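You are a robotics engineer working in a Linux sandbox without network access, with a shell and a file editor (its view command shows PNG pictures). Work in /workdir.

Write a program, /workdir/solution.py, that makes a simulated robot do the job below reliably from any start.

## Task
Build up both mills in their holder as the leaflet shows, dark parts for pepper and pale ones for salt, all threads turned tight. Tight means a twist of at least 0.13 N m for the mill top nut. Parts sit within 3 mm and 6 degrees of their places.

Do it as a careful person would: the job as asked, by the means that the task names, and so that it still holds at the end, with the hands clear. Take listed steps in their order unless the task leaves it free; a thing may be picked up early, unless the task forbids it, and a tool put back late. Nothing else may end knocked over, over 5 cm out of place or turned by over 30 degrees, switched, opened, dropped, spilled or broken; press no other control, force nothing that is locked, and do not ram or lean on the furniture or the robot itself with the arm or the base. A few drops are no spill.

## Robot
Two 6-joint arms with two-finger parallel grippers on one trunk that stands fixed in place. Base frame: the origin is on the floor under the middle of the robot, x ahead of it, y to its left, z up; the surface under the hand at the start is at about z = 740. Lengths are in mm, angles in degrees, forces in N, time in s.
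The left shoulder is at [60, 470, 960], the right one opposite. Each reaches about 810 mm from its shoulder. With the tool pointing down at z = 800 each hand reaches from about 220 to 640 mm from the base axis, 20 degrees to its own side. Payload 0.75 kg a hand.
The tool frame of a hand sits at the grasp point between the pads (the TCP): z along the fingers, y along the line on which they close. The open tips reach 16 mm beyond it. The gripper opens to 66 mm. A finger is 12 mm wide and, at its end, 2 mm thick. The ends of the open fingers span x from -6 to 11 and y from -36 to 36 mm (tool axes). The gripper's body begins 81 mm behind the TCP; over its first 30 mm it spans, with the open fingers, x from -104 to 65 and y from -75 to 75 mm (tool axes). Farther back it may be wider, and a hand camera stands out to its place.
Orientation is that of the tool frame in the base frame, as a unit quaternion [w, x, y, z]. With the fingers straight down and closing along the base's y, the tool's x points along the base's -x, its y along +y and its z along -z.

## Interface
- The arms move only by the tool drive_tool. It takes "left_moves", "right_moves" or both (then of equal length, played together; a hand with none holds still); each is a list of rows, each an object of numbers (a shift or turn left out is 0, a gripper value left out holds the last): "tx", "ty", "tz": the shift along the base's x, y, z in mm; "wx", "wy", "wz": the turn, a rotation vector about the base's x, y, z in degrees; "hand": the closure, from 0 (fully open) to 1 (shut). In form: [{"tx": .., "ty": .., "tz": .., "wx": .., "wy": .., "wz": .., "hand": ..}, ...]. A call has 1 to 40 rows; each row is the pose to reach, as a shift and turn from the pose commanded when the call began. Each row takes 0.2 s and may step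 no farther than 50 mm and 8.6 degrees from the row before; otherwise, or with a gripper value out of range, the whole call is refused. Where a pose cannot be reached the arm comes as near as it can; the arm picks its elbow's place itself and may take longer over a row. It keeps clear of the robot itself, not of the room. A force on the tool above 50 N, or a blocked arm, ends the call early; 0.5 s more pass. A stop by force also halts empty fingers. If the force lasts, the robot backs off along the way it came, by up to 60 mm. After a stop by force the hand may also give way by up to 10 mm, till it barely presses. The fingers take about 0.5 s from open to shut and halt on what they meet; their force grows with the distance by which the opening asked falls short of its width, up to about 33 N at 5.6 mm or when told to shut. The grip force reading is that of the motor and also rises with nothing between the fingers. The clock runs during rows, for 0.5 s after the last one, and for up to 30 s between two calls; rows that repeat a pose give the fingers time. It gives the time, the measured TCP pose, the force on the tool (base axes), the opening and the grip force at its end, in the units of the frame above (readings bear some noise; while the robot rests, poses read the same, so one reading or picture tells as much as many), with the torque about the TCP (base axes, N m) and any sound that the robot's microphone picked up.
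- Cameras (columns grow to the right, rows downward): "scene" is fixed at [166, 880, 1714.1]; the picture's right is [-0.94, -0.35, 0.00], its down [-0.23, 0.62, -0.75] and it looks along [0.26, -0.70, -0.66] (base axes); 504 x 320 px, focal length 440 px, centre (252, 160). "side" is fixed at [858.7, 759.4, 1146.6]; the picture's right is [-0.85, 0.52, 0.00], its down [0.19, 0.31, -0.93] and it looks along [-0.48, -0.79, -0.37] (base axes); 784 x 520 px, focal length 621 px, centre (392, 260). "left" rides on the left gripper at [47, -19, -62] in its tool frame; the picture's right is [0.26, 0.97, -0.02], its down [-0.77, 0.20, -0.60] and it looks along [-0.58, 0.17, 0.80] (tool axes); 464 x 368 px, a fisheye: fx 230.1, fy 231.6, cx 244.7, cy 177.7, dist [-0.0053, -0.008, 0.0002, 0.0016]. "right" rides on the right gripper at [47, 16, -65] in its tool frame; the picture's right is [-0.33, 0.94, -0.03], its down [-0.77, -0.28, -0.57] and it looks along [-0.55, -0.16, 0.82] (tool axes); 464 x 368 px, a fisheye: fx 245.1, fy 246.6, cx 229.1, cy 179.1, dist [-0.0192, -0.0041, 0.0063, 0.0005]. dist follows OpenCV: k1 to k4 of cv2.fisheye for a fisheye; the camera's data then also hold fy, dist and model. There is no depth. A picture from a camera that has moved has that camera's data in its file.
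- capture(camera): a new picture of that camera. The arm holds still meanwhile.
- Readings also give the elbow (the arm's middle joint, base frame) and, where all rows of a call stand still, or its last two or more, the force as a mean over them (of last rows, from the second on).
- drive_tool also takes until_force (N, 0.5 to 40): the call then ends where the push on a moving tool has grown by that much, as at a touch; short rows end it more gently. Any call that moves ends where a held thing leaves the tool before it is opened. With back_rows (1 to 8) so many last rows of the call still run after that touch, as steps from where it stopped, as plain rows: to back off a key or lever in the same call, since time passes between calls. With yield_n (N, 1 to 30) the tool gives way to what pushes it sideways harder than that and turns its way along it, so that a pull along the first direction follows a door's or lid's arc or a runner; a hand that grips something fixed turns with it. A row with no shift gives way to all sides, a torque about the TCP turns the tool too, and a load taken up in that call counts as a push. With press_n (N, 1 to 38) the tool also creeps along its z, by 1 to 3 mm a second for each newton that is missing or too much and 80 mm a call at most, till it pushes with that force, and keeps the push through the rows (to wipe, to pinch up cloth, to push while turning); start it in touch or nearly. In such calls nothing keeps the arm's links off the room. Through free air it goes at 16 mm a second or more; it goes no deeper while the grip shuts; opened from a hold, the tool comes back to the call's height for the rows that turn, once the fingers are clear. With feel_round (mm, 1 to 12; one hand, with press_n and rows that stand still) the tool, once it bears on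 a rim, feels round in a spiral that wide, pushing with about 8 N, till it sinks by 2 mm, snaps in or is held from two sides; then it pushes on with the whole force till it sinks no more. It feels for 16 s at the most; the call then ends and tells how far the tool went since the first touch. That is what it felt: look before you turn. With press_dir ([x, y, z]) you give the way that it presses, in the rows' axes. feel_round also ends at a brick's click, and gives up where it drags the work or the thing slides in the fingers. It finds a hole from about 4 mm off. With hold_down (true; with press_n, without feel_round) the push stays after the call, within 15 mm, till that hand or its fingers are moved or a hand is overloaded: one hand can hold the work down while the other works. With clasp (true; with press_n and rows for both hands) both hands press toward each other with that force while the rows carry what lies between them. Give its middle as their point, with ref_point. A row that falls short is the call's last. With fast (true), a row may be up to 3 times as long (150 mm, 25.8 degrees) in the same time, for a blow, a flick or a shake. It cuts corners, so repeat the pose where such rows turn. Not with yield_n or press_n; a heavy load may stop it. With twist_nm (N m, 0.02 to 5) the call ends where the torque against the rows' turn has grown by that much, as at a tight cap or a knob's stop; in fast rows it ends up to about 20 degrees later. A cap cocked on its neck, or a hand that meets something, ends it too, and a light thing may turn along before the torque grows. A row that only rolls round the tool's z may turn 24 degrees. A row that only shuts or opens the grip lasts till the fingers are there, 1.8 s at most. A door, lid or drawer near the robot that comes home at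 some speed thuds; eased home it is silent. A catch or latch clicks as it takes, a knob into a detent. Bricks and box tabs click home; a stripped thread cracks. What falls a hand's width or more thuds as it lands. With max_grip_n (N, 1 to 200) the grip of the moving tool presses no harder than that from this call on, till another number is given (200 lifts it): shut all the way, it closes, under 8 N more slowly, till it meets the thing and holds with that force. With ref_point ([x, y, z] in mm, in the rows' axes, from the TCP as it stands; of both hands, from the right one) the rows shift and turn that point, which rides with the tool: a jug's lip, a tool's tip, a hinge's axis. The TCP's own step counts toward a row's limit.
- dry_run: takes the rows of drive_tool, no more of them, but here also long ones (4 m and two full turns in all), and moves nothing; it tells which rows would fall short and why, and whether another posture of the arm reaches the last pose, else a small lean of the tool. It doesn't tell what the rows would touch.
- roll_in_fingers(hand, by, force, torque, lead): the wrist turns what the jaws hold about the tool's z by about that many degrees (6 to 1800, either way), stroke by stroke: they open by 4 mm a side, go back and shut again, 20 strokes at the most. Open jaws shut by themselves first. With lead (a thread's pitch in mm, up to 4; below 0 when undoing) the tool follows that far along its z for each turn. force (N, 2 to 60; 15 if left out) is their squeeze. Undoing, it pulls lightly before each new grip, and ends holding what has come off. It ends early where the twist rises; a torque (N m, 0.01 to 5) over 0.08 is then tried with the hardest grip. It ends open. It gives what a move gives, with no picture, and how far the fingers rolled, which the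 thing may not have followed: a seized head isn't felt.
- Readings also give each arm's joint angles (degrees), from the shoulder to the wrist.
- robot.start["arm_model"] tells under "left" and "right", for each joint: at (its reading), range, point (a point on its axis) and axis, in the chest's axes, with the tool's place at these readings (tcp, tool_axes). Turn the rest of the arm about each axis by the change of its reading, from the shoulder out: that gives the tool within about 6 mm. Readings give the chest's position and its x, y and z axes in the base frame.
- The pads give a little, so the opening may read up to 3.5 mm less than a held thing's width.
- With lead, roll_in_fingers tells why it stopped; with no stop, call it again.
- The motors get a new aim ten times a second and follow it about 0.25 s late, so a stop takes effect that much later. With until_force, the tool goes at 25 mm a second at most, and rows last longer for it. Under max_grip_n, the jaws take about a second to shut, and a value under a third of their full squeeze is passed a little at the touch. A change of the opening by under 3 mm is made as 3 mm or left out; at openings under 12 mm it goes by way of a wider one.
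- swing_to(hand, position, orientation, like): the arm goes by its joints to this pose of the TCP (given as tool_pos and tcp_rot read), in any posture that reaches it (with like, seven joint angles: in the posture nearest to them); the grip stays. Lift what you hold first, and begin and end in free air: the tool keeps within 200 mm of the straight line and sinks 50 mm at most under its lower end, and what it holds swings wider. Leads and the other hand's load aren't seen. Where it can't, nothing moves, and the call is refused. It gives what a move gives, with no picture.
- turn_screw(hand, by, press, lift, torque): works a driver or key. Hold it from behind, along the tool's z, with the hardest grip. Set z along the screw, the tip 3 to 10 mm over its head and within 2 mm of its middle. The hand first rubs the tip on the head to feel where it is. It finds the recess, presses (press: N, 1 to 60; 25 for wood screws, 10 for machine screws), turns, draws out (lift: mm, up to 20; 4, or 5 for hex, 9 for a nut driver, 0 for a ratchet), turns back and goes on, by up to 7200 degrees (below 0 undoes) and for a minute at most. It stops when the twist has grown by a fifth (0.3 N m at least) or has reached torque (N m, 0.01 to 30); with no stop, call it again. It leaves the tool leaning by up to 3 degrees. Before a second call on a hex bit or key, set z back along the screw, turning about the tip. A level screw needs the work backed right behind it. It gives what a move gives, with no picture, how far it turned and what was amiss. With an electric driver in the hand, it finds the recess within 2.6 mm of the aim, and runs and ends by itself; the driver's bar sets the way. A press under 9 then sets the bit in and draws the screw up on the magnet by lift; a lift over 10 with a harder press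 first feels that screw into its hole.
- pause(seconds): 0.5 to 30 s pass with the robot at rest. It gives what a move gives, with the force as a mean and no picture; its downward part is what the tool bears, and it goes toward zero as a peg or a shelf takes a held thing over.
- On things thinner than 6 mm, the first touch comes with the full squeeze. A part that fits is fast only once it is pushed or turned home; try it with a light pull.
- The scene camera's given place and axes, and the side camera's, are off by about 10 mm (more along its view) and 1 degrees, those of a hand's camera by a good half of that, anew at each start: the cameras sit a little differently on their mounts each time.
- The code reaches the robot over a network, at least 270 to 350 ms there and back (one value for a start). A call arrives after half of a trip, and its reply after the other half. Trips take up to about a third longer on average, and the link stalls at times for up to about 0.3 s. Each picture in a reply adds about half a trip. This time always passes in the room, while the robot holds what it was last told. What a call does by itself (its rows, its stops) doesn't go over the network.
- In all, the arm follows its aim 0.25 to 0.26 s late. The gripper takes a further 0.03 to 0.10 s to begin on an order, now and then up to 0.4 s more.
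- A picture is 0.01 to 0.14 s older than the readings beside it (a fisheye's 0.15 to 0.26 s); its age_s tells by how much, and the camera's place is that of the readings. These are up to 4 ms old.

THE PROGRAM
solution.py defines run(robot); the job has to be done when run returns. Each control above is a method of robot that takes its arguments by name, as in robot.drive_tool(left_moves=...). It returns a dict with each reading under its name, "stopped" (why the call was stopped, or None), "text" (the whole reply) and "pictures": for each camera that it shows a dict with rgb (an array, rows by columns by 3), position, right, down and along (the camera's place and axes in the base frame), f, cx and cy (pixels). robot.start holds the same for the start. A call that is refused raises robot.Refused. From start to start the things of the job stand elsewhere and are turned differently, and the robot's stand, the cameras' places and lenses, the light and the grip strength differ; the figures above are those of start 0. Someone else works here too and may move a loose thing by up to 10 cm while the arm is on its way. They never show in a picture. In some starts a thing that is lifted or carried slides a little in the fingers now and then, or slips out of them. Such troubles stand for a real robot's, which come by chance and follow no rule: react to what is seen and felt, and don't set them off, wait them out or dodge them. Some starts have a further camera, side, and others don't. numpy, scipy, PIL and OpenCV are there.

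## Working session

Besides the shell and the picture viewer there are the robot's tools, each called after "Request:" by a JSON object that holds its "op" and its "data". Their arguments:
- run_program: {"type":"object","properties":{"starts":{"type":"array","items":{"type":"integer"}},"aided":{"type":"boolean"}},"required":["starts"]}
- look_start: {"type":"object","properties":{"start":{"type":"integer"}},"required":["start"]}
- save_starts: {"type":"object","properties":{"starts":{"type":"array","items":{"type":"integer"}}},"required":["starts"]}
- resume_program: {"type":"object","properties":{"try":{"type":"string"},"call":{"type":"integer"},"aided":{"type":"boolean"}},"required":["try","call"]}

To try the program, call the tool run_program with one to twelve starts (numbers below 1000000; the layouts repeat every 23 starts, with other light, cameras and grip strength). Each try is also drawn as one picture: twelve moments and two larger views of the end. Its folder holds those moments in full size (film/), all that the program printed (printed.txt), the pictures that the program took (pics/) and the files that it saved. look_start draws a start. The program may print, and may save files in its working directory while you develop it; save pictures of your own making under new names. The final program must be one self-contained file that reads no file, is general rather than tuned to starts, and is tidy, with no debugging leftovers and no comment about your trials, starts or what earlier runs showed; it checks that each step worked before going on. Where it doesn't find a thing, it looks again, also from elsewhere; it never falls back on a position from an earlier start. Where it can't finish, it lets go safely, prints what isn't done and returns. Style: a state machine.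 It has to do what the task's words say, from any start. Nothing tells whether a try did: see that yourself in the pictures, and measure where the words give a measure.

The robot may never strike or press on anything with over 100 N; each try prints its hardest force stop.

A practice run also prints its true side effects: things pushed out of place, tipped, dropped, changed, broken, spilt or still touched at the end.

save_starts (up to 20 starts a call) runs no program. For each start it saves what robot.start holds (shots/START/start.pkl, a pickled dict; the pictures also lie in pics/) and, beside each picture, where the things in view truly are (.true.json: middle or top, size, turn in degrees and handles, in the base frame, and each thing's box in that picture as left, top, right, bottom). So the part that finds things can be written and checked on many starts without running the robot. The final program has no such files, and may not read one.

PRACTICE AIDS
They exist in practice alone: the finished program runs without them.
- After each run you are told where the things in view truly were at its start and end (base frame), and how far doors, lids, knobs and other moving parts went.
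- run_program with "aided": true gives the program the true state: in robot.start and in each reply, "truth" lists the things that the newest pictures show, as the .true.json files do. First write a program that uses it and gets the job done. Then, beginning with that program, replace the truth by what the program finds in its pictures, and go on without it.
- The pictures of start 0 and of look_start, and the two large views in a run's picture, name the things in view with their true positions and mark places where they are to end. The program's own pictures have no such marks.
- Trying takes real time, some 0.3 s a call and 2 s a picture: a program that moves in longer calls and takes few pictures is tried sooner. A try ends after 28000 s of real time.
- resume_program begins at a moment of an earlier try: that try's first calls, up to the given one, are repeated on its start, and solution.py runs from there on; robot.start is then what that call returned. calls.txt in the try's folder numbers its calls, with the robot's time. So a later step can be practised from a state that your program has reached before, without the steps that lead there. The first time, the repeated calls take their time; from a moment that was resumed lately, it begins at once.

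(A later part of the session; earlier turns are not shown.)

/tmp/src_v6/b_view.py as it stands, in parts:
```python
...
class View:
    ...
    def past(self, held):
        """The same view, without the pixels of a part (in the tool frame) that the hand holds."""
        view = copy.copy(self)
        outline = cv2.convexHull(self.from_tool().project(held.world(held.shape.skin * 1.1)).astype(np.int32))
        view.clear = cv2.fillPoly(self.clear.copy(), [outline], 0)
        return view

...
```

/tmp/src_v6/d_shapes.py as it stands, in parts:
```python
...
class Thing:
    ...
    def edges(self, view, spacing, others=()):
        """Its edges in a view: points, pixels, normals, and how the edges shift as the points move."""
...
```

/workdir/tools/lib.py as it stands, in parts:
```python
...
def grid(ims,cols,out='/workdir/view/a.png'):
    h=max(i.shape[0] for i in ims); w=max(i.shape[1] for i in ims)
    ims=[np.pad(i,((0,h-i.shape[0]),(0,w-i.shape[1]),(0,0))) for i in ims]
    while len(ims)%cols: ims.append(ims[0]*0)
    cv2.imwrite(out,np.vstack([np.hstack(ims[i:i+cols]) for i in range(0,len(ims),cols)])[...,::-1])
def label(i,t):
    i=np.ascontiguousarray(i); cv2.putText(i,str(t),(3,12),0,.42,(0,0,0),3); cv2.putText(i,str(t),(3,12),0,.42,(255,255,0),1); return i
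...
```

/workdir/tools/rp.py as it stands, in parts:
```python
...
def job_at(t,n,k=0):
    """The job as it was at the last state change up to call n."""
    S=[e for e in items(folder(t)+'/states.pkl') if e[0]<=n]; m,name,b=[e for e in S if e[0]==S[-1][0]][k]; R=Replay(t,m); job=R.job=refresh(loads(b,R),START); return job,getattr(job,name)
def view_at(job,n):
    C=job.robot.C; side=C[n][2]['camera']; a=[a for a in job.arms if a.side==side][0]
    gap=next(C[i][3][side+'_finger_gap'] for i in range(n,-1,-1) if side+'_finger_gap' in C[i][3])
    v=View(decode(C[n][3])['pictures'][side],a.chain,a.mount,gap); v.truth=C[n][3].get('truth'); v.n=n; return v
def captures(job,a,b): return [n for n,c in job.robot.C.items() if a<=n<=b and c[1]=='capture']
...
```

Request:
{"op": "run_program", "data": {"starts": [8,10,16,18,19,27,38,20], "aided": true}}

```text
start 8: the program ran to its end; ended at 2351 s after 1430 calls; force stops 0; side effects: none; picture: runs/039_start8/film.png
truly, at the start (base frame, mm): mill holder middle [552.0, -46.0, 759.0], turned 120.0 degrees; pepper grinder shaft middle [634.0, 120.0, 829.0], turned -11.0 degrees; pepper grinder ring middle [449.0, 371.0, 753.0], turned -144.0 degrees; mill spring middle [631.0, 210.0, 766.0], turned -50.0 degrees; pepper mill body middle [583.0, 247.0, 803.0], turned -10.0 degrees; shaft guide middle [491.0, 146.0, 761.0], turned 36.0 degrees; pepper mill head middle [425.0, 129.0, 766.0], turned 74.0 degrees; salt grinder shaft middle [593.0, -248.0, 829.0], turned -81.0 degrees; salt grinder ring middle [384.0, -390.0, 758.0], turned 159.0 degrees; mill spring middle [513.0, -242.0, 766.0], turned -83.0 degrees; salt mill body middle [676.0, -301.0, 770.0], turned -104.0 degrees; shaft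 guide middle [382.0, -319.0, 759.0], turned 50.0 degrees; salt mill head middle [493.0, -303.0, 770.0], turned -58.0 degrees; mill top nut middle [535.0, 348.0, 754.0], turned 27.0 degrees; mill top nut middle [543.0, -433.0, 757.0], turned -17.0 degrees; parts board middle [506.0, -301.0, 755.0], turned -101.0 degrees
truly, at the end (base frame, mm): mill holder middle [305.0, 50.0, 759.0], turned 129.0 degrees; pepper grinder shaft middle [335.0, 6.0, 836.0], turned 8.0 degrees; pepper grinder ring middle [335.0, 6.0, 774.0], turned -177.0 degrees; mill spring middle [268.0, 90.0, 794.0], turned -107.0 degrees; pepper mill body middle [335.0, 6.0, 817.0], turned 93.0 degrees; shaft guide middle [268.0, 89.0, 870.0], turned -22.0 degrees; pepper mill head middle [334.0, 6.0, 885.0], turned -19.0 degrees; salt grinder shaft middle [268.0, 89.0, 836.0], turned 5.0 degrees; salt grinder ring middle [268.0, 88.0, 774.0], turned -44.0 degrees; mill spring middle [336.0, 5.0, 794.0], turned -13.0 degrees; salt mill body middle [268.0, 88.0, 817.0], turned 38.0 degrees; shaft guide middle [335.0, 6.0, 870.0], turned -22.0 degrees; salt mill head middle [268.0, 89.0, 885.0], turned -51.0 degrees; mill top nut middle [268.0, 89.0, 912.0], turned 144.0 degrees; mill top nut middle [335.0, 6.0, 916.0], turned 14.0 degrees; parts board middle [562.0, 192.0, 755.0], turned -93.0 degrees
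salt nut: tight, the wrist read 0.26 N m
check: the nut isn't on its mill
check: the nut isn't on its mill
regrip: the nut isn't in the fingers
regrip: the nut isn't where it was
check: the nut isn't on its mill
dev stop start 13

start 10: the program ran to its end; ended at 471 s after 235 calls; force stops 0; side effects: mills shaft pepper is still touched; picture: runs/039_start10/film.png
truly, at the start (base frame, mm): mill holder middle [557.0, -28.0, 755.0], turned -61.0 degrees; pepper grinder shaft middle [575.0, 144.0, 822.0], turned -56.0 degrees; pepper grinder ring middle [484.0, 376.0, 748.0], turned -7.0 degrees; mill spring middle [565.0, 174.0, 761.0], turned -95.0 degrees; pepper mill body middle [458.0, 238.0, 797.0], turned 156.0 degrees; shaft guide middle [535.0, 309.0, 756.0], turned -167.0 degrees; pepper mill head middle [414.0, 189.0, 765.0], turned 13.0 degrees; salt grinder shaft middle [633.0, -209.0, 822.0], turned 72.0 degrees; salt grinder ring middle [468.0, -185.0, 748.0], turned 12.0 degrees; mill spring middle [618.0, -300.0, 761.0], turned 136.0 degrees; salt mill body middle [672.0, -470.0, 764.0], turned -171.0 degrees; shaft guide middle [460.0, -263.0, 756.0], turned 107.0 degrees; salt mill head middle [531.0, -388.0, 765.0], turned 29.0 degrees; mill top nut middle [532.0, 116.0, 757.0], turned 113.0 degrees; mill top nut middle [556.0, -319.0, 757.0], turned 30.0 degrees; parts board middle [511.0, 217.0, 751.0], turned -97.0 degrees
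truly, at the end (base frame, mm): mill holder middle [321.0, 1.0, 755.0], turned -61.0 degrees; pepper grinder shaft middle [318.0, 24.0, 853.0], turned 119.0 degrees; pepper grinder ring middle [484.0, 376.0, 748.0], turned -7.0 degrees; mill spring middle [565.0, 173.0, 761.0], turned -95.0 degrees; pepper mill body middle [459.0, 238.0, 797.0], turned 156.0 degrees; shaft guide middle [535.0, 309.0, 756.0], turned -167.0 degrees; pepper mill head middle [415.0, 189.0, 765.0], turned 13.0 degrees; salt grinder shaft middle [349.0, -41.0, 828.0], turned 120.0 degrees; salt grinder ring middle [468.0, -185.0, 748.0], turned 12.0 degrees; mill spring middle [618.0, -300.0, 761.0], turned 136.0 degrees; salt mill body middle [672.0, -470.0, 764.0], turned -171.0 degrees; shaft guide middle [460.0, -263.0, 756.0], turned 107.0 degrees; salt mill head middle [531.0, -388.0, 765.0], turned 29.0 degrees; mill top nut middle [532.0, 115.0, 757.0], turned 113.0 degrees; mill top nut middle [556.0, -319.0, 757.0], turned 30.0 degrees; parts board middle [511.0, 216.0, 751.0], turned -97.0 degrees
aim: the holder isn't where it was
aim: the holder isn't where it was
aim: the holder isn't where it was
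aim: the holder isn't where it was
dev stop lift 1

start 16: the program ran to its end; ended at 1910 s after 1103 calls; force stops 0; side effects: none; picture: runs/039_start16/film.png
truly, at the start (base frame, mm): mill holder middle [503.0, -99.0, 745.0], turned 152.0 degrees; pepper grinder shaft middle [664.0, 83.0, 813.0], turned 139.0 degrees; pepper grinder ring middle [606.0, 177.0, 746.0], turned 4.0 degrees; mill spring middle [600.0, 330.0, 744.0], turned -10.0 degrees; pepper mill body middle [555.0, 72.0, 788.0], turned 18.0 degrees; shaft guide middle [472.0, 211.0, 747.0], turned 175.0 degrees; pepper mill head middle [616.0, 253.0, 756.0], turned -129.0 degrees; salt grinder shaft middle [624.0, -326.0, 813.0], turned 47.0 degrees; salt grinder ring middle [491.0, -265.0, 746.0], turned -1.0 degrees; mill spring middle [414.0, -444.0, 744.0], turned 32.0 degrees; salt mill body middle [591.0, -396.0, 788.0], turned -38.0 degrees; shaft guide middle [401.0, -364.0, 744.0], turned 97.0 degrees; salt mill head middle [571.0, -443.0, 756.0], turned 93.0 degrees; mill top nut middle [661.0, 126.0, 747.0], turned 87.0 degrees; mill top nut middle [510.0, -392.0, 747.0], turned -176.0 degrees; parts board middle [532.0, -360.0, 742.0], turned -112.0 degrees
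truly, at the end (base frame, mm): mill holder middle [319.0, 2.0, 745.0], turned 147.0 degrees; pepper grinder shaft middle [360.0, -29.0, 819.0], turned 82.0 degrees; pepper grinder ring middle [360.0, -29.0, 759.0], turned -44.0 degrees; mill spring middle [359.0, -30.0, 779.0], turned -64.0 degrees; pepper mill body middle [360.0, -30.0, 801.0], turned -30.0 degrees; shaft guide middle [273.0, 25.0, 852.0], turned 133.0 degrees; pepper mill head middle [360.0, -30.0, 867.0], turned -163.0 degrees; salt grinder shaft middle [274.0, 26.0, 819.0], turned -153.0 degrees; salt grinder ring middle [273.0, 26.0, 759.0], turned 98.0 degrees; mill spring middle [274.0, 26.0, 779.0], turned 161.0 degrees; salt mill body middle [273.0, 26.0, 801.0], turned 64.0 degrees; shaft guide middle [360.0, -30.0, 852.0], turned 73.0 degrees; salt mill head middle [274.0, 26.0, 867.0], turned -180.0 degrees; mill top nut middle [670.0, 138.0, 747.0], turned 91.0 degrees; mill top nut middle [360.0, -29.0, 893.0], turned 109.0 degrees; parts board middle [584.0, 184.0, 742.0], turned -93.0 degrees
pepper nut: tight, the wrist read 0.28 N m
pick: the nut isn't in the fingers
pick: the nut isn't in the fingers
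pick: the nut isn't in the fingers
pick: the nut isn't in the fingers
dev stop start 13

start 18: the program ran to its end; ended at 1944 s after 1125 calls; force stops 0; side effects: none; picture: runs/039_start18/film.png
truly, at the start (base frame, mm): mill holder middle [557.0, -3.0, 745.0], turned -95.0 degrees; pepper grinder shaft middle [613.0, -179.0, 816.0], turned -76.0 degrees; pepper grinder ring middle [466.0, 240.0, 746.0], turned 15.0 degrees; mill spring middle [611.0, 389.0, 744.0], turned 121.0 degrees; pepper mill body middle [491.0, -356.0, 790.0], turned 99.0 degrees; shaft guide middle [487.0, 422.0, 739.0], turned 84.0 degrees; pepper mill head middle [612.0, -310.0, 756.0], turned 90.0 degrees; salt grinder shaft middle [585.0, 177.0, 816.0], turned -173.0 degrees; salt grinder ring middle [563.0, -252.0, 746.0], turned -25.0 degrees; mill spring middle [507.0, -131.0, 744.0], turned -170.0 degrees; salt mill body middle [504.0, 170.0, 790.0], turned 17.0 degrees; shaft guide middle [464.0, -271.0, 747.0], turned -104.0 degrees; salt mill head middle [494.0, 356.0, 756.0], turned 50.0 degrees; mill top nut middle [436.0, 186.0, 747.0], turned -140.0 degrees; mill top nut middle [648.0, -370.0, 741.0], turned 54.0 degrees; parts board middle [515.0, 253.0, 741.0], turned -96.0 degrees
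truly, at the end (base frame, mm): mill holder middle [316.0, -10.0, 745.0], turned -99.0 degrees; pepper grinder shaft middle [329.0, 43.0, 823.0], turned -43.0 degrees; pepper grinder ring middle [328.0, 43.0, 760.0], turned -24.0 degrees; mill spring middle [210.0, -53.0, 751.0], turned 1.0 degrees; pepper mill body middle [328.0, 43.0, 804.0], turned 122.0 degrees; shaft guide middle [328.0, 42.0, 858.0], turned 125.0 degrees; pepper mill head middle [328.0, 42.0, 873.0], turned 98.0 degrees; salt grinder shaft middle [210.0, -63.0, 752.0], turned -170.0 degrees; salt grinder ring middle [212.0, -122.0, 754.0], turned 180.0 degrees; mill spring middle [328.0, 43.0, 781.0], turned 131.0 degrees; salt mill body middle [211.0, -79.0, 755.0], turned -180.0 degrees; shaft guide middle [209.0, -24.0, 754.0], turned -179.0 degrees; salt mill head middle [209.0, -9.0, 755.0], turned -180.0 degrees; mill top nut middle [328.0, 43.0, 901.0], turned 87.0 degrees; mill top nut middle [208.0, 18.0, 754.0], turned -178.0 degrees; parts board middle [515.0, 253.0, 741.0], turned -96.0 degrees
pick: the guide isn't in the fingers
pepper nut: tight, the wrist read 0.29 N m
check: the nut isn't on its mill
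regrip: the nut isn't where it was
check: the nut isn't on its mill
the salt mill has come apart
check: the shaft isn't on its mill
rearrange: the shaft can't be gripped
dev stop start 7

start 19: the program ran to its end; ended at 2038 s after 1278 calls; force stops 0; side effects: none; picture: runs/039_start19/film.png
truly, at the start (base frame, mm): mill holder middle [537.0, -53.0, 749.0], turned -152.0 degrees; pepper grinder shaft middle [640.0, -216.0, 817.0], turned 25.0 degrees; pepper grinder ring middle [465.0, 169.0, 750.0], turned 170.0 degrees; mill spring middle [557.0, 263.0, 756.0], turned -137.0 degrees; pepper mill body middle [649.0, 316.0, 792.0], turned -16.0 degrees; shaft guide middle [660.0, 403.0, 743.0], turned -101.0 degrees; pepper mill head middle [541.0, -388.0, 759.0], turned 48.0 degrees; salt grinder shaft middle [634.0, 175.0, 817.0], turned 70.0 degrees; salt grinder ring middle [700.0, -250.0, 746.0], turned -29.0 degrees; mill spring middle [452.0, -324.0, 748.0], turned -37.0 degrees; salt mill body middle [616.0, -326.0, 792.0], turned 23.0 degrees; shaft guide middle [471.0, -235.0, 750.0], turned 163.0 degrees; salt mill head middle [491.0, 249.0, 759.0], turned 133.0 degrees; mill top nut middle [582.0, 399.0, 744.0], turned -176.0 degrees; mill top nut middle [586.0, -218.0, 751.0], turned -94.0 degrees; parts board middle [580.0, -294.0, 745.0], turned -79.0 degrees
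truly, at the end (base frame, mm): mill holder middle [534.0, -53.0, 749.0], turned -153.0 degrees; pepper grinder shaft middle [582.0, -34.0, 824.0], turned 25.0 degrees; pepper grinder ring middle [582.0, -34.0, 763.0], turned 82.0 degrees; mill spring middle [489.0, -81.0, 783.0], turned 142.0 degrees; pepper mill body middle [582.0, -34.0, 805.0], turned -61.0 degrees; shaft guide middle [582.0, -34.0, 857.0], turned 179.0 degrees; pepper mill head middle [582.0, -34.0, 871.0], turned 59.0 degrees; salt grinder shaft middle [490.0, -81.0, 824.0], turned 24.0 degrees; salt grinder ring middle [490.0, -81.0, 763.0], turned 2.0 degrees; mill spring middle [583.0, -34.0, 783.0], turned -99.0 degrees; salt mill body middle [490.0, -80.0, 805.0], turned 126.0 degrees; shaft guide middle [490.0, -80.0, 857.0], turned 126.0 degrees; salt mill head middle [489.0, -80.0, 871.0], turned 130.0 degrees; mill top nut middle [582.0, -34.0, 898.0], turned -142.0 degrees; mill top nut middle [490.0, -81.0, 898.0], turned 176.0 degrees; parts board middle [581.0, -293.0, 745.0], turned -79.0 degrees
lower: a pose was out of reach
pick: the ring isn't in the fingers
pepper nut: tight, the wrist read 0.27 N m
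salt nut: tight, the wrist read 0.23 N m
pepper mill: built up and tight
salt mill: built up and tight

start 27: the program ran to its end; ended at 2160 s after 1335 calls; force stops 0; side effects: none; picture: runs/039_start27/film.png
truly, at the start (base frame, mm): mill holder middle [554.0, -89.0, 754.0], turned -114.0 degrees; pepper grinder shaft middle [588.0, 81.0, 823.0], turned 38.0 degrees; pepper grinder ring middle [546.0, 102.0, 755.0], turned -108.0 degrees; mill spring middle [468.0, 160.0, 761.0], turned 168.0 degrees; pepper mill body middle [607.0, 255.0, 798.0], turned 127.0 degrees; shaft guide middle [399.0, 327.0, 748.0], turned -157.0 degrees; pepper mill head middle [397.0, 129.0, 763.0], turned 29.0 degrees; salt grinder shaft middle [607.0, -260.0, 823.0], turned 55.0 degrees; salt grinder ring middle [423.0, -379.0, 755.0], turned -23.0 degrees; mill spring middle [544.0, -240.0, 761.0], turned -76.0 degrees; salt mill body middle [341.0, -231.0, 764.0], turned -88.0 degrees; shaft guide middle [431.0, -328.0, 756.0], turned -132.0 degrees; salt mill head middle [523.0, -307.0, 765.0], turned -108.0 degrees; mill top nut middle [520.0, 202.0, 757.0], turned 134.0 degrees; mill top nut middle [644.0, -298.0, 749.0], turned 132.0 degrees; parts board middle [529.0, 161.0, 751.0], turned -102.0 degrees
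truly, at the end (base frame, mm): mill holder middle [468.0, -85.0, 754.0], turned -116.0 degrees; pepper grinder shaft middle [495.0, -40.0, 830.0], turned 1.0 degrees; pepper grinder ring middle [495.0, -39.0, 769.0], turned -112.0 degrees; mill spring middle [495.0, -40.0, 789.0], turned 172.0 degrees; pepper mill body middle [495.0, -39.0, 811.0], turned 66.0 degrees; shaft guide middle [494.0, -40.0, 863.0], turned 114.0 degrees; pepper mill head middle [494.0, -40.0, 878.0], turned 48.0 degrees; salt grinder shaft middle [449.0, -134.0, 830.0], turned 119.0 degrees; salt grinder ring middle [449.0, -134.0, 769.0], turned 69.0 degrees; mill spring middle [448.0, -134.0, 789.0], turned -33.0 degrees; salt mill body middle [449.0, -134.0, 811.0], turned -81.0 degrees; shaft guide middle [449.0, -134.0, 863.0], turned -111.0 degrees; salt mill head middle [449.0, -135.0, 878.0], turned -107.0 degrees; mill top nut middle [495.0, -40.0, 905.0], turned 117.0 degrees; mill top nut middle [449.0, -134.0, 905.0], turned -22.0 degrees; parts board middle [504.0, -335.0, 751.0], turned -102.0 degrees
tow: the holder isn't where it should be
pepper nut: tight, the wrist read 0.24 N m
fetch: no clear way for the hand
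regrip: the nut isn't where it was
check: the nut isn't on its mill
salt nut: tight, the wrist read 0.21 N m
pepper mill: built up and tight
salt mill: built up and tight

start 38: the program ran to its end; ended at 1866 s after 1093 calls; force stops 0; side effects: none; picture: runs/039_start38/film.png
truly, at the start (base frame, mm): mill holder middle [473.0, -30.0, 746.0], turned -17.0 degrees; pepper grinder shaft middle [576.0, -189.0, 816.0], turned 129.0 degrees; pepper grinder ring middle [479.0, 404.0, 739.0], turned 155.0 degrees; mill spring middle [483.0, 166.0, 753.0], turned -137.0 degrees; pepper mill body middle [498.0, 234.0, 790.0], turned 180.0 degrees; shaft guide middle [415.0, 271.0, 748.0], turned 85.0 degrees; pepper mill head middle [410.0, 340.0, 757.0], turned -145.0 degrees; salt grinder shaft middle [590.0, 188.0, 816.0], turned -41.0 degrees; salt grinder ring middle [484.0, -284.0, 747.0], turned 97.0 degrees; mill spring middle [653.0, -139.0, 745.0], turned 124.0 degrees; salt mill body middle [353.0, -380.0, 757.0], turned 108.0 degrees; shaft guide middle [436.0, -268.0, 748.0], turned -154.0 degrees; salt mill head middle [520.0, -341.0, 757.0], turned 81.0 degrees; mill top nut middle [589.0, 226.0, 748.0], turned 133.0 degrees; mill top nut middle [503.0, -234.0, 748.0], turned -34.0 degrees; parts board middle [518.0, -272.0, 742.0], turned -77.0 degrees
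truly, at the end (base frame, mm): mill holder middle [468.0, -35.0, 746.0], turned -17.0 degrees; pepper grinder shaft middle [419.0, -16.0, 822.0], turned 159.0 degrees; pepper grinder ring middle [419.0, -15.0, 761.0], turned 159.0 degrees; mill spring middle [520.0, -47.0, 781.0], turned 68.0 degrees; pepper mill body middle [419.0, -15.0, 804.0], turned 101.0 degrees; shaft guide middle [419.0, -15.0, 857.0], turned 23.0 degrees; pepper mill head middle [419.0, -15.0, 871.0], turned -162.0 degrees; salt grinder shaft middle [520.0, -46.0, 822.0], turned -80.0 degrees; salt grinder ring middle [520.0, -45.0, 761.0], turned 155.0 degrees; mill spring middle [418.0, -16.0, 781.0], turned 170.0 degrees; salt mill body middle [520.0, -45.0, 804.0], turned -46.0 degrees; salt mill head middle [520.0, -46.0, 871.0], turned 154.0 degrees; mill top nut middle [419.0, -16.0, 898.0], turned 113.0 degrees; mill top nut middle [520.0, -46.0, 898.0], turned 14.0 degrees; parts board middle [518.0, -272.0, 742.0], turned -77.0 degrees; parts board middle [514.0, 254.0, 742.0], turned -89.0 degrees
pick: the ring isn't in the fingers
survey: stopped in row 6 (right hand): the arm was blocked (upper arm on something outside); the commanded pose is now the measured one
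salt nut: tight, the wrist read 0.41 N m
pepper nut: tight, the wrist read 0.26 N m
pepper mill: built up and tight
salt mill: built up and tight

start 20: the program ran to its end; ended at 1846 s after 1128 calls; force stops 0; side effects: none; picture: runs/039_start20/film.png
truly, at the start (base frame, mm): mill holder middle [537.0, 50.0, 749.0], turned 9.0 degrees; pepper grinder shaft middle [595.0, 183.0, 816.0], turned 14.0 degrees; pepper grinder ring middle [422.0, 418.0, 742.0], turned -45.0 degrees; mill spring middle [519.0, 431.0, 748.0], turned -88.0 degrees; pepper mill body middle [555.0, 232.0, 791.0], turned -3.0 degrees; shaft guide middle [592.0, 386.0, 743.0], turned 26.0 degrees; pepper mill head middle [392.0, 265.0, 755.0], turned -33.0 degrees; salt grinder shaft middle [645.0, -220.0, 816.0], turned 180.0 degrees; salt grinder ring middle [481.0, -127.0, 746.0], turned 148.0 degrees; mill spring middle [580.0, -187.0, 755.0], turned 147.0 degrees; salt mill body middle [648.0, -340.0, 791.0], turned 129.0 degrees; shaft guide middle [544.0, -239.0, 750.0], turned 154.0 degrees; salt mill head middle [556.0, -332.0, 759.0], turned -71.0 degrees; mill top nut middle [463.0, 158.0, 751.0], turned 124.0 degrees; mill top nut middle [591.0, -294.0, 751.0], turned 88.0 degrees; parts board middle [560.0, -268.0, 745.0], turned -103.0 degrees
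truly, at the end (base frame, mm): mill holder middle [537.0, 53.0, 749.0], turned 10.0 degrees; pepper grinder shaft middle [486.0, 49.0, 823.0], turned 5.0 degrees; pepper grinder ring middle [485.0, 48.0, 763.0], turned -64.0 degrees; mill spring middle [588.0, 65.0, 782.0], turned -155.0 degrees; pepper mill body middle [485.0, 49.0, 804.0], turned -81.0 degrees; shaft guide middle [587.0, 66.0, 856.0], turned -81.0 degrees; pepper mill head middle [485.0, 49.0, 870.0], turned -78.0 degrees; salt grinder shaft middle [587.0, 66.0, 823.0], turned -173.0 degrees; salt grinder ring middle [587.0, 65.0, 763.0], turned 127.0 degrees; mill spring middle [486.0, 49.0, 782.0], turned -177.0 degrees; salt mill body middle [587.0, 66.0, 804.0], turned -177.0 degrees; shaft guide middle [485.0, 49.0, 856.0], turned -86.0 degrees; salt mill head middle [587.0, 66.0, 870.0], turned -80.0 degrees; mill top nut middle [587.0, 66.0, 896.0], turned -143.0 degrees; mill top nut middle [486.0, 49.0, 896.0], turned -1.0 degrees; parts board middle [523.0, 249.0, 745.0], turned -90.0 degrees
salt nut: tight, the wrist read 0.33 N m
pepper nut: tight, the wrist read 0.37 N m
pepper mill: built up and tight
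salt mill: built up and tight
```

```bash
cd /workdir/tools; for s in 8 10 16 18 19 27 38 20; do ./lg 039_start$s 0 9999 > /tmp/lg/039_start$s; done; ./lg 039_start10 60 240 'adv|feel' | cut -c1-170
```

```text
66 choose 0
 loose bodys(677,-468)L88:1.37 ringp(483,382):1.33 guide(535,315):1.21 bodyp(459,244):1.16 headp(415,195):1.09 shaftp(575,150):0.97 rings(470,-182):0.96 guide(464,-261):0
66 tow 0
69 holder holder [556. -23.5 738.5] mv [-2.7 -0.1 1.3] tilt 0.0 m 0.33 tf [1. -4.5 16.5] tilt 0 dyaw -0
93 holder holder [321. 0.9 736.4] mv [-47.1 -9.2 -2.1] tilt 0.0 m 0.28 tf [1. -1.9 18.6] tilt 0 dyaw -0
93 choose 0
93 pick 0 right salt shaft salt [636.3 -206.6 820.7] pitch 42 h 42 
98 pick shaft [632.4 -207.6 821.7] mv [-3.9 -1. 1.1] tilt 1.1 m 0.42 tf [0.6 -1.4 0.3] tilt 0 dyaw 12
 likeness 1.49 tilt 1
 likeness -0.02 tilt 178
104 lift 0
106 held shaft [2.6 0.3 12.2] mv [-0.8 0.3 0.3] tilt 0.6 m 0.37 tf [0.4 -3.2 -0.4] tilt 1 dyaw 1
106 aim 0 gap 3.9
110 held shaft [2.5 0.9 11.5] mv [-1. 0.9 -0.5] tilt 1.4 m 0.28 tf [2.1 -0.4 0.1] tilt 1 dyaw 2
110 mill cup [349. -42. 758.5] mv [-2.2 -0.3 0.8] tilt 0.0 m 0.36 
110 lower 0
113 held shaft [2.6 -0. 11.5] mv [-0.8 -0. -0.4] tilt 1.4 m 0.35 tf [0.6 -1.3 0.1] tilt 1 dyaw 1
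113 mill cup [348.6 -41.5 758.4] mv [-0.3 0.5 -0.1] tilt 0.0 m 0.41 
123 check 0
128 mill cup [349.5 -37.9 759.3] mv [0.9 3.6 0.9] tilt 0.0 m 0.29 
128 check shaft [348.8 -38.4 827.2] mv [-0.7 -0.6 0.2] tilt 0.4 m 0.45 tf [0.2 -2.6 0.8] tilt 0 dyaw 1
128 choose 1
128 pick 1 left pepper shaft pepper [575.4 150.3 823.4] pitch 42 h 42 
135 pick shaft [574.7 150.7 824.7] mv [-0.7 0.4 1.3] tilt 0.4 m 0.43 tf [0.3 -6.7 -2.7] tilt 0 dyaw 4
 likeness 1.55 tilt 0
 likeness -0.28 tilt 180
141 lift 1
143 held shaft [3.9 0.5 12.2] mv [-0.5 0.5 0.9] tilt 2.0 m 0.37 tf [1. -6.9 -1.7] tilt 1 dyaw 1
143 aim 1 gap 4.1
148 held shaft [3.4 0.3 12.9] mv [-1. 0.3 1.7] tilt 1.3 m 0.26 tf [-1.8 -6. -3.5] tilt 3 dyaw -0
148 mill cup [302.2 47.5 758.4] mv [1.8 -1.4 0.7] tilt 0.0 m 0.07 
 >> aim: the holder isn't where it was
148 recover 1
148 lift 1
150 held shaft [3.7 0.3 12.3] mv [-0.7 0.3 1.] tilt 1.5 m 0.28 tf [-2.5 -6.9 -4.1] tilt 3 dyaw -1
150 put_aside 1 gap 4.1
154 held shaft [3.9 0.5 12.1] mv [-0.5 0.5 0.9] tilt 0.8 m 0.38 tf [2. -4.9 -3.3] tilt 2 dyaw 1
160 choose 1
160 pick 1 left pepper shaft pepper [333.1 170.2 817.5] pitch 42 h 42 
165 pick shaft [332.5 169.8 816.4] mv [-0.6 -0.5 -1.1] tilt 1.2 m 0.45 tf [-0.5 -3.8 -2.4] tilt 0 dyaw 1
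 likeness 1.60 tilt 1
 likeness -0.16 tilt 180
171 lift 1
173 held shaft [2.5 0.4 11.4] mv [-0.2 0.4 -0.2] tilt 1.4 m 0.40 tf [-0.5 -4.8 -2.3] tilt 2 dyaw 1
173 aim 1 gap 3.9
179 held shaft [2.1 0.4 12.] mv [-0.6 0.4 0.5] tilt 1.3 m 0.28 tf [-1.9 -3.3 -2.2] tilt 2 dyaw 1
179 mill cup [301.5 48.2 758.5] mv [1.1 -0.7 0.9] tilt 0.0 m 0.08 
 >> aim: the holder isn't where it was
179 recover 1
179 lift 1
181 held shaft [2.3 0.5 11.6] mv [-0.4 0.5 0.1] tilt 1.6 m 0.34 tf [-2.1 -4.5 -2.4] tilt 2 dyaw -0
181 put_aside 1 gap 3.9
183 held shaft [2.2 0.5 11.6] mv [-0.5 0.5 0.] tilt 0.2 m 0.31 tf [-1.2 -4. -2.] tilt 1 dyaw 2
190 choose 1
190 pick 1 left pepper shaft pepper [301.9 160.5 816.9] pitch 42 h 42 
195 pick shaft [302.1 162.4 817.2] mv [0.2 1.9 0.4] tilt 1.7 m 0.33 tf [-3.1 -4.4 -3.2] tilt 0 dyaw 2
 likeness 1.17 tilt 2
 likeness -0.18 tilt 179
201 lift 1
203 held shaft [3.5 0.4 12.] mv [-0.5 0.4 0.1] tilt 1.5 m 0.34 tf [-3.1 -3.9 -3.3] tilt 1 dyaw 0
203 aim 1 gap 4.4
207 held shaft [3.1 0.3 12.8] mv [-0.9 0.3 0.9] tilt 1.3 m 0.29 tf [-2.3 -5.2 -3.3] tilt 2 dyaw -1
207 mill cup [300.3 48.2 758.1] mv [-0.2 -0.8 0.5] tilt 0.0 m 0.07 
 >> aim: the holder isn't where it was
207 recover 1
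207 lift 1
209 held shaft [3.3 0.3 12.3] mv [-0.7 0.3 0.4] tilt 1.1 m 0.29 tf [-2.6 -6.4 -3.3] tilt 3 dyaw -0
209 put_aside 1 gap 4.4
211 held shaft [3.4 0.4 12.4] mv [-0.6 0.4 0.4] tilt 0.3 m 0.33 tf [-2.3 -6.2 -2.3] tilt 2 dyaw 1
217 choose 1
217 pick 1 left pepper shaft pepper [321.6 168. 817.3] pitch 42 h 42 
223 pick shaft [321.8 170. 817.2] mv [0.2 2. -0.1] tilt 1.9 m 0.38 tf [-0.8 -5. -3.2] tilt 0 dyaw 1
 likeness 1.37 tilt 2
 likeness -0.14 tilt 180
229 lift 1
231 held shaft [2.3 0.6 12.] mv [-0.5 0.6 0.4] tilt 1.3 m 0.36 tf [-1.8 -5.3 -2.9] tilt 1 dyaw -0
231 aim 1 gap 4.4
235 held shaft [2.1 0.6 12.4] mv [-0.8 0.6 0.8] tilt 1.0 m 0.28 tf [-2.9 -4.8 -3.1] tilt 2 dyaw 1
235 mill cup [299.8 48.6 758.5] mv [-0.7 -0.4 0.9] tilt 0.0 m 0.07 
 >> aim: the holder isn't where it was
235 recover 1
235 lift 1
```

```bash
cd /workdir/tools; grep -nE "pick.*nut" /tmp/lg/039_start8 /tmp/lg/039_start18 /tmp/lg/039_start16 /tmp/lg/039_start27 | grep pitch
```

```text
/tmp/lg/039_start8:316:823 pick 12 left salt nut None [539.1 345. 751.3] pitch 0 h 10 
/tmp/lg/039_start8:398:1118 pick 13 right pepper nut None [542.6 -437.2 749.4] pitch 0 h 10 
/tmp/lg/039_start8:409:1156 pick 13 right pepper nut None [541.5 -437.7 754.3] pitch -54 h 10 aside
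/tmp/lg/039_start8:419:1180 pick 13 right pepper nut None [478.7 -469.5 760.4] pitch 0 h 10 
/tmp/lg/039_start18:276:727 pick 12 left pepper nut None [438.4 184.8 745.6] pitch 0 h 10 
/tmp/lg/039_start18:344:928 pick 13 right salt nut None [646.4 -374.9 738.9] pitch 0 h 10 
/tmp/lg/039_start16:262:650 pick 12 right pepper nut None [506.6 -390.6 744.3] pitch 0 h 10 
/tmp/lg/039_start16:332:849 pick 13 left salt nut None [657.9 129.1 743.6] pitch 30 h 10 aside
/tmp/lg/039_start16:350:930 pick 13 left salt nut None [661.4 130.5 743.2] pitch 30 h 10 aside
/tmp/lg/039_start16:368:1011 pick 13 left salt nut None [663.3 133.5 743.7] pitch 30 h 10 aside
/tmp/lg/039_start16:386:1090 pick 13 left salt nut None [665.5 136.5 744.] pitch 36 h 10 aside
/tmp/lg/039_start27:282:745 pick 12 left pepper nut None [516.9 203.3 754.1] pitch 0 h 10 
/tmp/lg/039_start27:360:1017 pick 13 right salt nut None [641.8 -295.8 746.6] pitch -15 h 10 aside
/tmp/lg/039_start27:371:1040 pick 13 right salt nut None [336.5 -273.2 746.9] pitch 0 h 10 
```

```bash
cd /workdir/tools; cat ../src/b_view.py | sed -n 1,106p; sed -n '/^def survey_at/,$p' rp.py; cat lib.py | head -50
```

```text
# ---------------------------------------------------------------- pictures

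# Corners of a finger in the tool frame: x, inner and outer y (from the pad), z.
FINGER = np.array([(-1, 0, 5, 15.5), (7, 0, 5, 15.5), (24, 8, 18, -42), (-21, 5, 24, -50),
                   (29, 8, 26, -48), (31, 6, 19, -58), (23, 3, 21, -80), (-14, 5, 20, -80)])


class View:
    """A fisheye picture, with its camera's pose."""

    def __init__(self, picture, chain, mount, gap):
        self.rgb = np.asarray(picture["rgb"], np.uint8)
        self.focal = np.array([picture["f"], picture["fy"]])
        self.middle = np.array([picture["cx"], picture["cy"]]) - 0.5
        self.lens = np.r_[np.asarray(picture["dist"])[::-1], 1]
        self.chain, self.mount, self.gap = chain, mount, gap
        axes = camera_axes(picture) @ mount[1].T
        self.q = chain.inverse(picture["position"] - axes @ mount[0], axes)
        self.place()
        self.clear = self.clear_pixels()
        self.wood = np.zeros(3)
        self.wood = self.wood_colour()
        self.tones = cv2.GaussianBlur(np.sqrt(self.rgb + np.float32(20)) * 20, (0, 0), 0.6)
        dx, dy = (cv2.Scharr(self.tones, -1, i, 1 - i, scale=1 / 32) for i in (1, 0))
        self.tensor = np.stack([(dx * dx).mean(2), (dx * dy).mean(2), (dy * dy).mean(2)], -1)

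    def place(self):
        """Take up the arm's present calibration."""
        self.tool, self.tool_axes = self.chain.pose(self.q)
        self.eye = self.tool + self.tool_axes @ (self.mount[0] + self.chain.errors[12:])
        self.axes = self.tool_axes @ turn(self.chain.errors[9:12]) @ self.mount[1]

    def from_tool(self):
        """The same view, placed in the tool frame."""
        view = copy.copy(self)
        view.eye, view.axes = (self.eye - self.tool) @ self.tool_axes, self.tool_axes.T @ self.axes
        return view

    def past(self, held):
        """The same view, without the pixels of a part (in the tool frame) that the hand holds."""
        view = copy.copy(self)
        outline = cv2.convexHull(self.from_tool().project(held.world(held.shape.skin * 1.1)).astype(np.int32))
        view.clear = cv2.fillPoly(self.clear.copy(), [outline], 0)
        return view

    def project(self, points):
        local = (points - self.eye) @ self.axes
        off = np.hypot(local[..., 0], local[..., 1]) + 1e-9
        theta = np.minimum(np.arctan2(off, local[..., 2]), 1.6)
        return self.middle + self.focal * local[..., :2] * (theta * np.polyval(self.lens, theta ** 2) / off)[..., None]

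    def clear_pixels(self):
        """Mask of the pixels that the lens covers and the fingers don't."""
        mask = np.zeros(self.rgb.shape[:2], np.uint8)
        cv2.circle(mask, tuple(self.middle.round().astype(int)), int(self.focal[0] * 1.01), 1, -1)
        for side, piece in itertools.product((-1, 1), (FINGER[:4], FINGER[2:])):
            corners = np.array([(x, side * (self.gap / 2 + y), z) for x, *faces, z in piece for y in faces])
            local = (self.tool + corners @ self.tool_axes.T - self.eye) @ self.axes
            toward = turn_onto(Z, unit(unit(local).mean(0)))
            flat = local @ toward
            hull = cv2.convexHull((flat[:, :2] / np.maximum(flat[:, 2:], 0.1)).astype(np.float32), returnPoints=False)
            ring = local[hull[:, 0]]
            outline = np.linspace(ring, np.roll(ring, -1, 0), 8, axis=1).reshape(-1, 3)
            cv2.fillPoly(mask, [self.project(self.eye + outline @ self.axes.T).round().astype(np.int32)], 0)
        return cv2.erode(mask, np.ones((7, 7)), borderValue=0)

    def colours(self, uv):
        """Lightness, warmth and greenness at these pixels, each against the table's wood."""
        r, g, b = np.moveaxis(np.log(sample(cv2.blur(self.rgb, (2, 2)), uv + 0.5) + np.float32(12)), -1, 0)
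        return np.stack([(r + g + b) / 3, r - b, g - (r + b) / 2], -1) - self.wood

    def wood_colour(self):
        points = floor_grid(TABLE, 10)[2:52, 6:-8]
        points = points[self.sees(points)]
        if len(points) < 20:
            return np.array([5.2, 0.4, 0])
        seen = self.colours(self.project(points))
        seen = seen[seen[:, 0] >= np.percentile(seen[:, 0], 80) - 0.4]
        return np.median(seen[seen[:, 1] >= np.percentile(seen[:, 1], 90) - 0.15], 0)

    def sees(self, points, within=np.inf):
        return (sample(self.clear, self.project(points)) > 0) & (norm(points - self.eye) < within)

    def edge_strength(self, uv, normal):
        """Contrast across the normal, less the contrast along the edge."""
        xx, xy, yy = np.moveaxis(sample(self.tensor, uv), -1, 0)
        nx, ny = normal[..., 0], normal[..., 1]
        across = np.maximum(xx * nx * nx + 2 * xy * nx * ny + yy * ny * ny, 0)
        return np.sqrt(across), np.sqrt(np.maximum(xx + yy - across, 0))


def camera_axes(picture):
    u, _, v = np.linalg.svd(np.array([picture["right"], picture["down"], picture["along"]], float).T)
    return u @ v


def read_pose(reply, side):
    w, x, y, z = reply[side + "_tcp_rot"]
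    return np.array(reply[side + "_tool_pos"], float), Rotation.from_quat([x, y, z, w]).as_matrix()


def read_mount(reply, picture, side):
    point, axes = read_pose(reply, side)
    return (picture["position"] - point) @ axes, axes.T @ camera_axes(picture)
def survey_at(t,n):
    """job before the survey that ends at call n (calibrated), its views, the true things."""
    job,_=job_at(t,n); S=[e[0] for e in items(folder(t)+'/states.pkl') if e[0]<n and e[1]=='survey']; V=[view_at(job,i) for i in captures(job,S[-1]+1,n)]; T=[]
    for v in V:
        T+=[u for u in v.truth or [] if kind_of(u['name']) and not any(norm(np.subtract(u['centre'],o['centre']))<3 and o['name']==u['name'] for o in T)]
    return job,V,T
if __name__=='__main__':
    job,state=job_at(sys.argv[1],int(sys.argv[2])); real=lib.fit
    if len(sys.argv)>3: job.robot.upto=int(sys.argv[3])
    if len(sys.argv)>4: exec(sys.argv[4])
    def fake(th,views,*a,**k):
        if job.robot.upto: return real(th,views,*a,**k)
        real(copy.copy(th),views,*a,**k); th.margin=.5; return th
    lib.fit=fake; o=[]
    try:
        while state and len(o)<150: o.append(state.__name__); state=job.step(state) if hasattr(job,'step') else state()
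    finally: print(*o,job.robot.n)
# loads the program's source parts into this namespace
import glob,pickle,sys,os,time,json
for _f in sorted(glob.glob('/workdir/src/*.py')): exec(compile(open(_f).read(),_f,'exec'))
np.set_printoptions(precision=2,suppress=True,linewidth=200)
def grid(ims,cols,out='/workdir/view/a.png'):
    h=max(i.shape[0] for i in ims); w=max(i.shape[1] for i in ims)
    ims=[np.pad(i,((0,h-i.shape[0]),(0,w-i.shape[1]),(0,0))) for i in ims]
    while len(ims)%cols: ims.append(ims[0]*0)
    cv2.imwrite(out,np.vstack([np.hstack(ims[i:i+cols]) for i in range(0,len(ims),cols)])[...,::-1])
def label(i,t):
    i=np.ascontiguousarray(i); cv2.putText(i,str(t),(3,12),0,.42,(0,0,0),3); cv2.putText(i,str(t),(3,12),0,.42,(255,255,0),1); return i
def load(s):
    log,mount,e,z,T=pickle.load(open(f'/workdir/data/{s}.pkl','rb'))
    ch={k:Chain(k) for k in('left','right')}; ch['left'].errors=e[:15]; ch['right'].errors=e[15:]
    return [View(e['pic'],ch[e['side']],mount[e['side']],66) for e in log],z,T,ch
def have(): return sorted(int(os.path.basename(f)[:-4]) for f in glob.glob('/workdir/data/[0-9]*.pkl'))
def crop(v,th,size=300,r=None,draw=True,others=(),at=None,flip=True):
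    c=v.project(th.middle if at is None else at)
    if r is None: r=1.25*np.hypot(th.shape.radius,th.shape.height/2)*240/norm(v.eye-th.middle)
    k=size/(2*r); g=np.stack(np.meshgrid(np.arange(size),np.arange(size)),-1)/k+c-r
    im=cv2.remap(v.rgb,g.astype(np.float32),None,cv2.INTER_CUBIC)
    for t in ([th] if draw is True else draw or []):
        for u in (t.edges(v,max(1,7/k),others)[1]-c+r)*k: cv2.circle(im,tuple((u*16).astype(int)),12,(0,255,0),-1,cv2.LINE_AA,4)
    return np.ascontiguousarray(im[::-1,::-1]) if flip else im
def kind_of(n): return next((k for k in('guide','shaft','spring','ring','body','head','nut','holder') if k in n),None)
def truths(s,V,z,T):
    """True things in the calibrated frame (gauge from rings, guides and heads)."""
    f=f'/workdir/data/true{s}.pkl'
    k=[u for u in T if 'holder' in u['name']][0]['size'][0]/200
    if not os.path.exists(f):
        A=[];b=[]
        for t in T:
            if kind_of(t['name']) in('ring','guide','head') and t.get('tilt',0)<3:
                th=Thing(kind_of(t['name']),t['centre'],np.eye(3),k); fit(th,[v for v in V if v.sees(th.middle) and norm(v.eye-th.middle)<420],10,0,blurs=(8,5,3,2,1,.6)); d=th.middle-t['centre']; x,y,_=t['centre']
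                if th.margin>.22: A+=[[1,0,0,-y,x],[0,1,0,x,y],[0,0,1,0,0]]; b+=list(d)
        from scipy.optimize import least_squares
        pickle.dump(least_squares(lambda g:np.array(A)@g-b,np.zeros(5),loss='soft_l1',x_scale='jac').x,open(f,'wb'))
    g=pickle.load(open(f,'rb')); out=[]
    for t in T:
        x,y,_=t['centre']; c=t['centre']+np.array([[1,0,0,-y,x],[0,1,0,x,y],[0,0,1,0,0]])@g
        if kind_of(t['name']) and not any(norm(c-o[2])<4 for o in out): out.append((kind_of(t['name']),t['name'],c,t.get('tilt',0),t['yaw']))
    return out,k
def rz_map(pairs,rs,zs,hexa=False,px=3):
    """Mean edge strength of level rings (r, z over the base) for (thing, views) pairs."""
    tot=np.zeros((len(zs),len(rs))); cnt=tot+1e-6
    if hexa: c=heading(np.arange(30,360,60)); ring,tan=along_lines(c,np.roll(c,1,0),.13)
    else: ring=heading(np.arange(0,360,7.5)); tan=np.cross(Z,ring)
    for th,views in pairs:
        for v in views:
            L=ring*rs[:,None,None]+Z*(zs-th.shape.height/2)[:,None,None,None]; P=th.world(L); uv=v.project(P); n=unit(v.project(P+.1*tan@th.axes.T)-uv)[...,::-1]*[1,-1]
```

```bash
cd /workdir/tools; sed -n '/^class Thing/,$p' ../src/d_shapes.py
```

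```text
class Thing:
    """Something that was seen: its middle, its axes and how well the pictures bear it out."""

    def __init__(self, kind, middle, axes, scale):
        self.kind, self.shape, self.scale = kind, SHAPES[kind], scale
        self.middle, self.axes = np.array(middle, float), axes
        self.shade, self.margin, self.sure = None, 0.0, 0.0
        self.buried = 13 if kind == "shaft" else -np.inf

    @property
    def axis(self):
        return self.axes[:, 2]

    @property
    def tilt(self):
        return angle(self.axis, Z)

    @property
    def floor(self):
        return self.middle[2] - self.scale * self.shape.depth(self.axis)

    def at(self, height):
        """The point of its axis that lies so far over its base."""
        return self.world((height - self.shape.height / 2) * Z)

    def distance(self, points):
        """How far points are from its outside; below zero within."""
        local = self.local(points)
        if isinstance(self.shape, Plate):
            half = self.shape.corners[0] / [1, 1, 2]
            parts = [outside(abs(local - half * Z) - half)]
            drums = [(local - at + cup.height / 2 * Z, cup.radius, cup.height) for cup, at in self.shape.fittings]
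        else:
            parts, local = [], local + self.shape.height / 2 * Z
            drums = [(local, *drum) for drum in DRUMS.get(self.kind, [(self.shape.radius, self.shape.height)])]
        parts += [outside(np.stack([norm(p[..., :2]) - r, abs(p[..., 2] - h / 2) - h / 2], -1)) for p, r, h in drums]
        return self.scale * np.min(parts, 0)

    def moved(self, point, axes):
        """A copy, taken from the frame with this pose into the frame around it."""
        other = copy.copy(self)
        other.middle, other.axes = point + axes @ self.middle, axes @ self.axes
        return other

    def local(self, points):
        return (points - self.middle) @ self.axes / self.scale

    def world(self, points):
        return self.middle + self.scale * points @ self.axes.T

    def colour(self, views):
        """The median colour of its skin in the views, against the table's wood; of a shaft, that of its cone."""
        skin = self.shape.skin
        if self.kind == "shaft":
            skin = skin[(abs(skin[:, 2] + 57) < 4) & (norm(skin[:, :2]) > 4)]
        seen = [np.zeros((1, 3))]
        for view in views:
            points = self.world(skin[~self.shape.hides(skin, self.local(view.eye))])
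            seen.append(view.colours(view.project(points[view.sees(points)])))
        return np.median(np.concatenate(seen), 0)

    def edges(self, view, spacing, others=()):
        """Its edges in a view: points, pixels, normals, and how the edges shift as the points move."""
        points, tangents = self.shape.contour(self.local(view.eye), spacing * norm(view.eye - self.middle) / 240)
        points, tangents = self.world(points), tangents @ self.axes.T
        shows = view.sees(points) & (self.local(points)[:, 2] > self.buried - self.shape.height / 2)
        for other in others:
            shows &= ~other.shape.hides(other.local(points), other.local(view.eye))
        points, tangents = points[shows], tangents[shows]
        across = unit(np.cross(points - view.eye, tangents))
        uv, ahead, aside = view.project(np.stack([points, points + 0.1 * tangents, points + 0.1 * across]))
        normal = unit(ahead - uv)[:, ::-1] * [1, -1]
        return points, uv, normal, across * 10 * ((aside - uv) * normal).sum(1)[:, None]


def edge_peaks(view, uv, normal, reach):
    """Edges on either side of expected ones: their offsets in pixels and their weights from 0 to 1."""
    steps = np.arange(-reach - 1, reach + 2)
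    across, along = view.edge_strength(uv[:, None] + steps[:, None] * normal[:, None], normal[:, None])
    before, here, after = across[:, :-2], across[:, 1:-1], across[:, 2:]
    offset = steps[1:-1] + np.clip(0.5 * (after - before) / np.maximum(2 * here - before - after, 1e-3), -0.5, 0.5)
    strength = np.maximum(here - 1.5 * along[:, 1:-1], 0) ** 2 * (here > before) * (here >= after)
    return offset, strength / (strength + 9)


def fit(thing, views, shift=10.0, tilt=10.0, stretch=0.0, spin=0.0, blurs=(4, 2, 1, 0.6), others=(), pivot=None):
    """Move the thing till its edges lie on those in the views.

    shift (mm, along its own axes), tilt and spin (degrees) and stretch tell how far it may be off;
    pivot is the height on its axis that it tilts about.
    """
    spread = np.r_[np.ones(3) * shift, np.radians([tilt, tilt, spin]), stretch] + 1e-6
    total = np.zeros(7)
    pivot = thing.shape.height / 2 if pivot is None else pivot
    for blur in blurs:
        rows, peaks = [], []
        for view in views:
            points, uv, normal, gain = thing.edges(view, max(2, blur), others)
            arm = points - thing.at(pivot)
            rows.append(np.c_[gain @ thing.axes, np.cross(arm, gain) @ thing.axes, (arm * gain).sum(1)])
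            peaks.append(edge_peaks(view, uv, normal, max(5, int(2.5 * blur + 1))))
        slope, (offset, weight) = np.concatenate(rows), np.concatenate(peaks, 1)
        change = np.zeros(7)
        for _ in range(8):
            near = weight * np.exp(-0.5 * ((offset - (slope @ change)[:, None]) / blur) ** 2)
            share = near / (near.sum(1, keepdims=True) + 0.3) / blur ** 2 / 6
            information = slope.T * share.sum(1) @ slope + np.diag(spread ** -2.0)
            change = np.linalg.solve(information, slope.T @ (share * offset).sum(1) - total / spread ** 2)
        total += change
        place = thing.at(pivot) + thing.axes @ change[:3]
        thing.axes = thing.axes @ turn(np.degrees(change[3:6]))
        thing.middle = thing.middle + place - thing.at(pivot)
        thing.scale *= 1 + change[6]
    thing.margin = (near.sum() - weight.mean(1).sum() * 2.5 * blur) / (len(near) + 10)
    return thing
```

```bash
cd /workdir/tools; ./py <<'E'
job,st=job_at('039_start10',143)
ims=[]
cup=job.stacks['pepper'][0]
for n in captures(job,144,148)+captures(job,107,110):
    v=view_at(job,n); c=cup if n>140 else job.stacks['salt'][0]
    im=v.rgb.copy(); w=v.past(job.grip.part)
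    for u in c.edges(w,3)[1]: cv2.circle(im,tuple(u.round().astype(int)),1,(0,255,0),-1)
    ims.append(label(im[::-1,::-1],n))
grid(ims,2)
E
```

```text
(no output)
```

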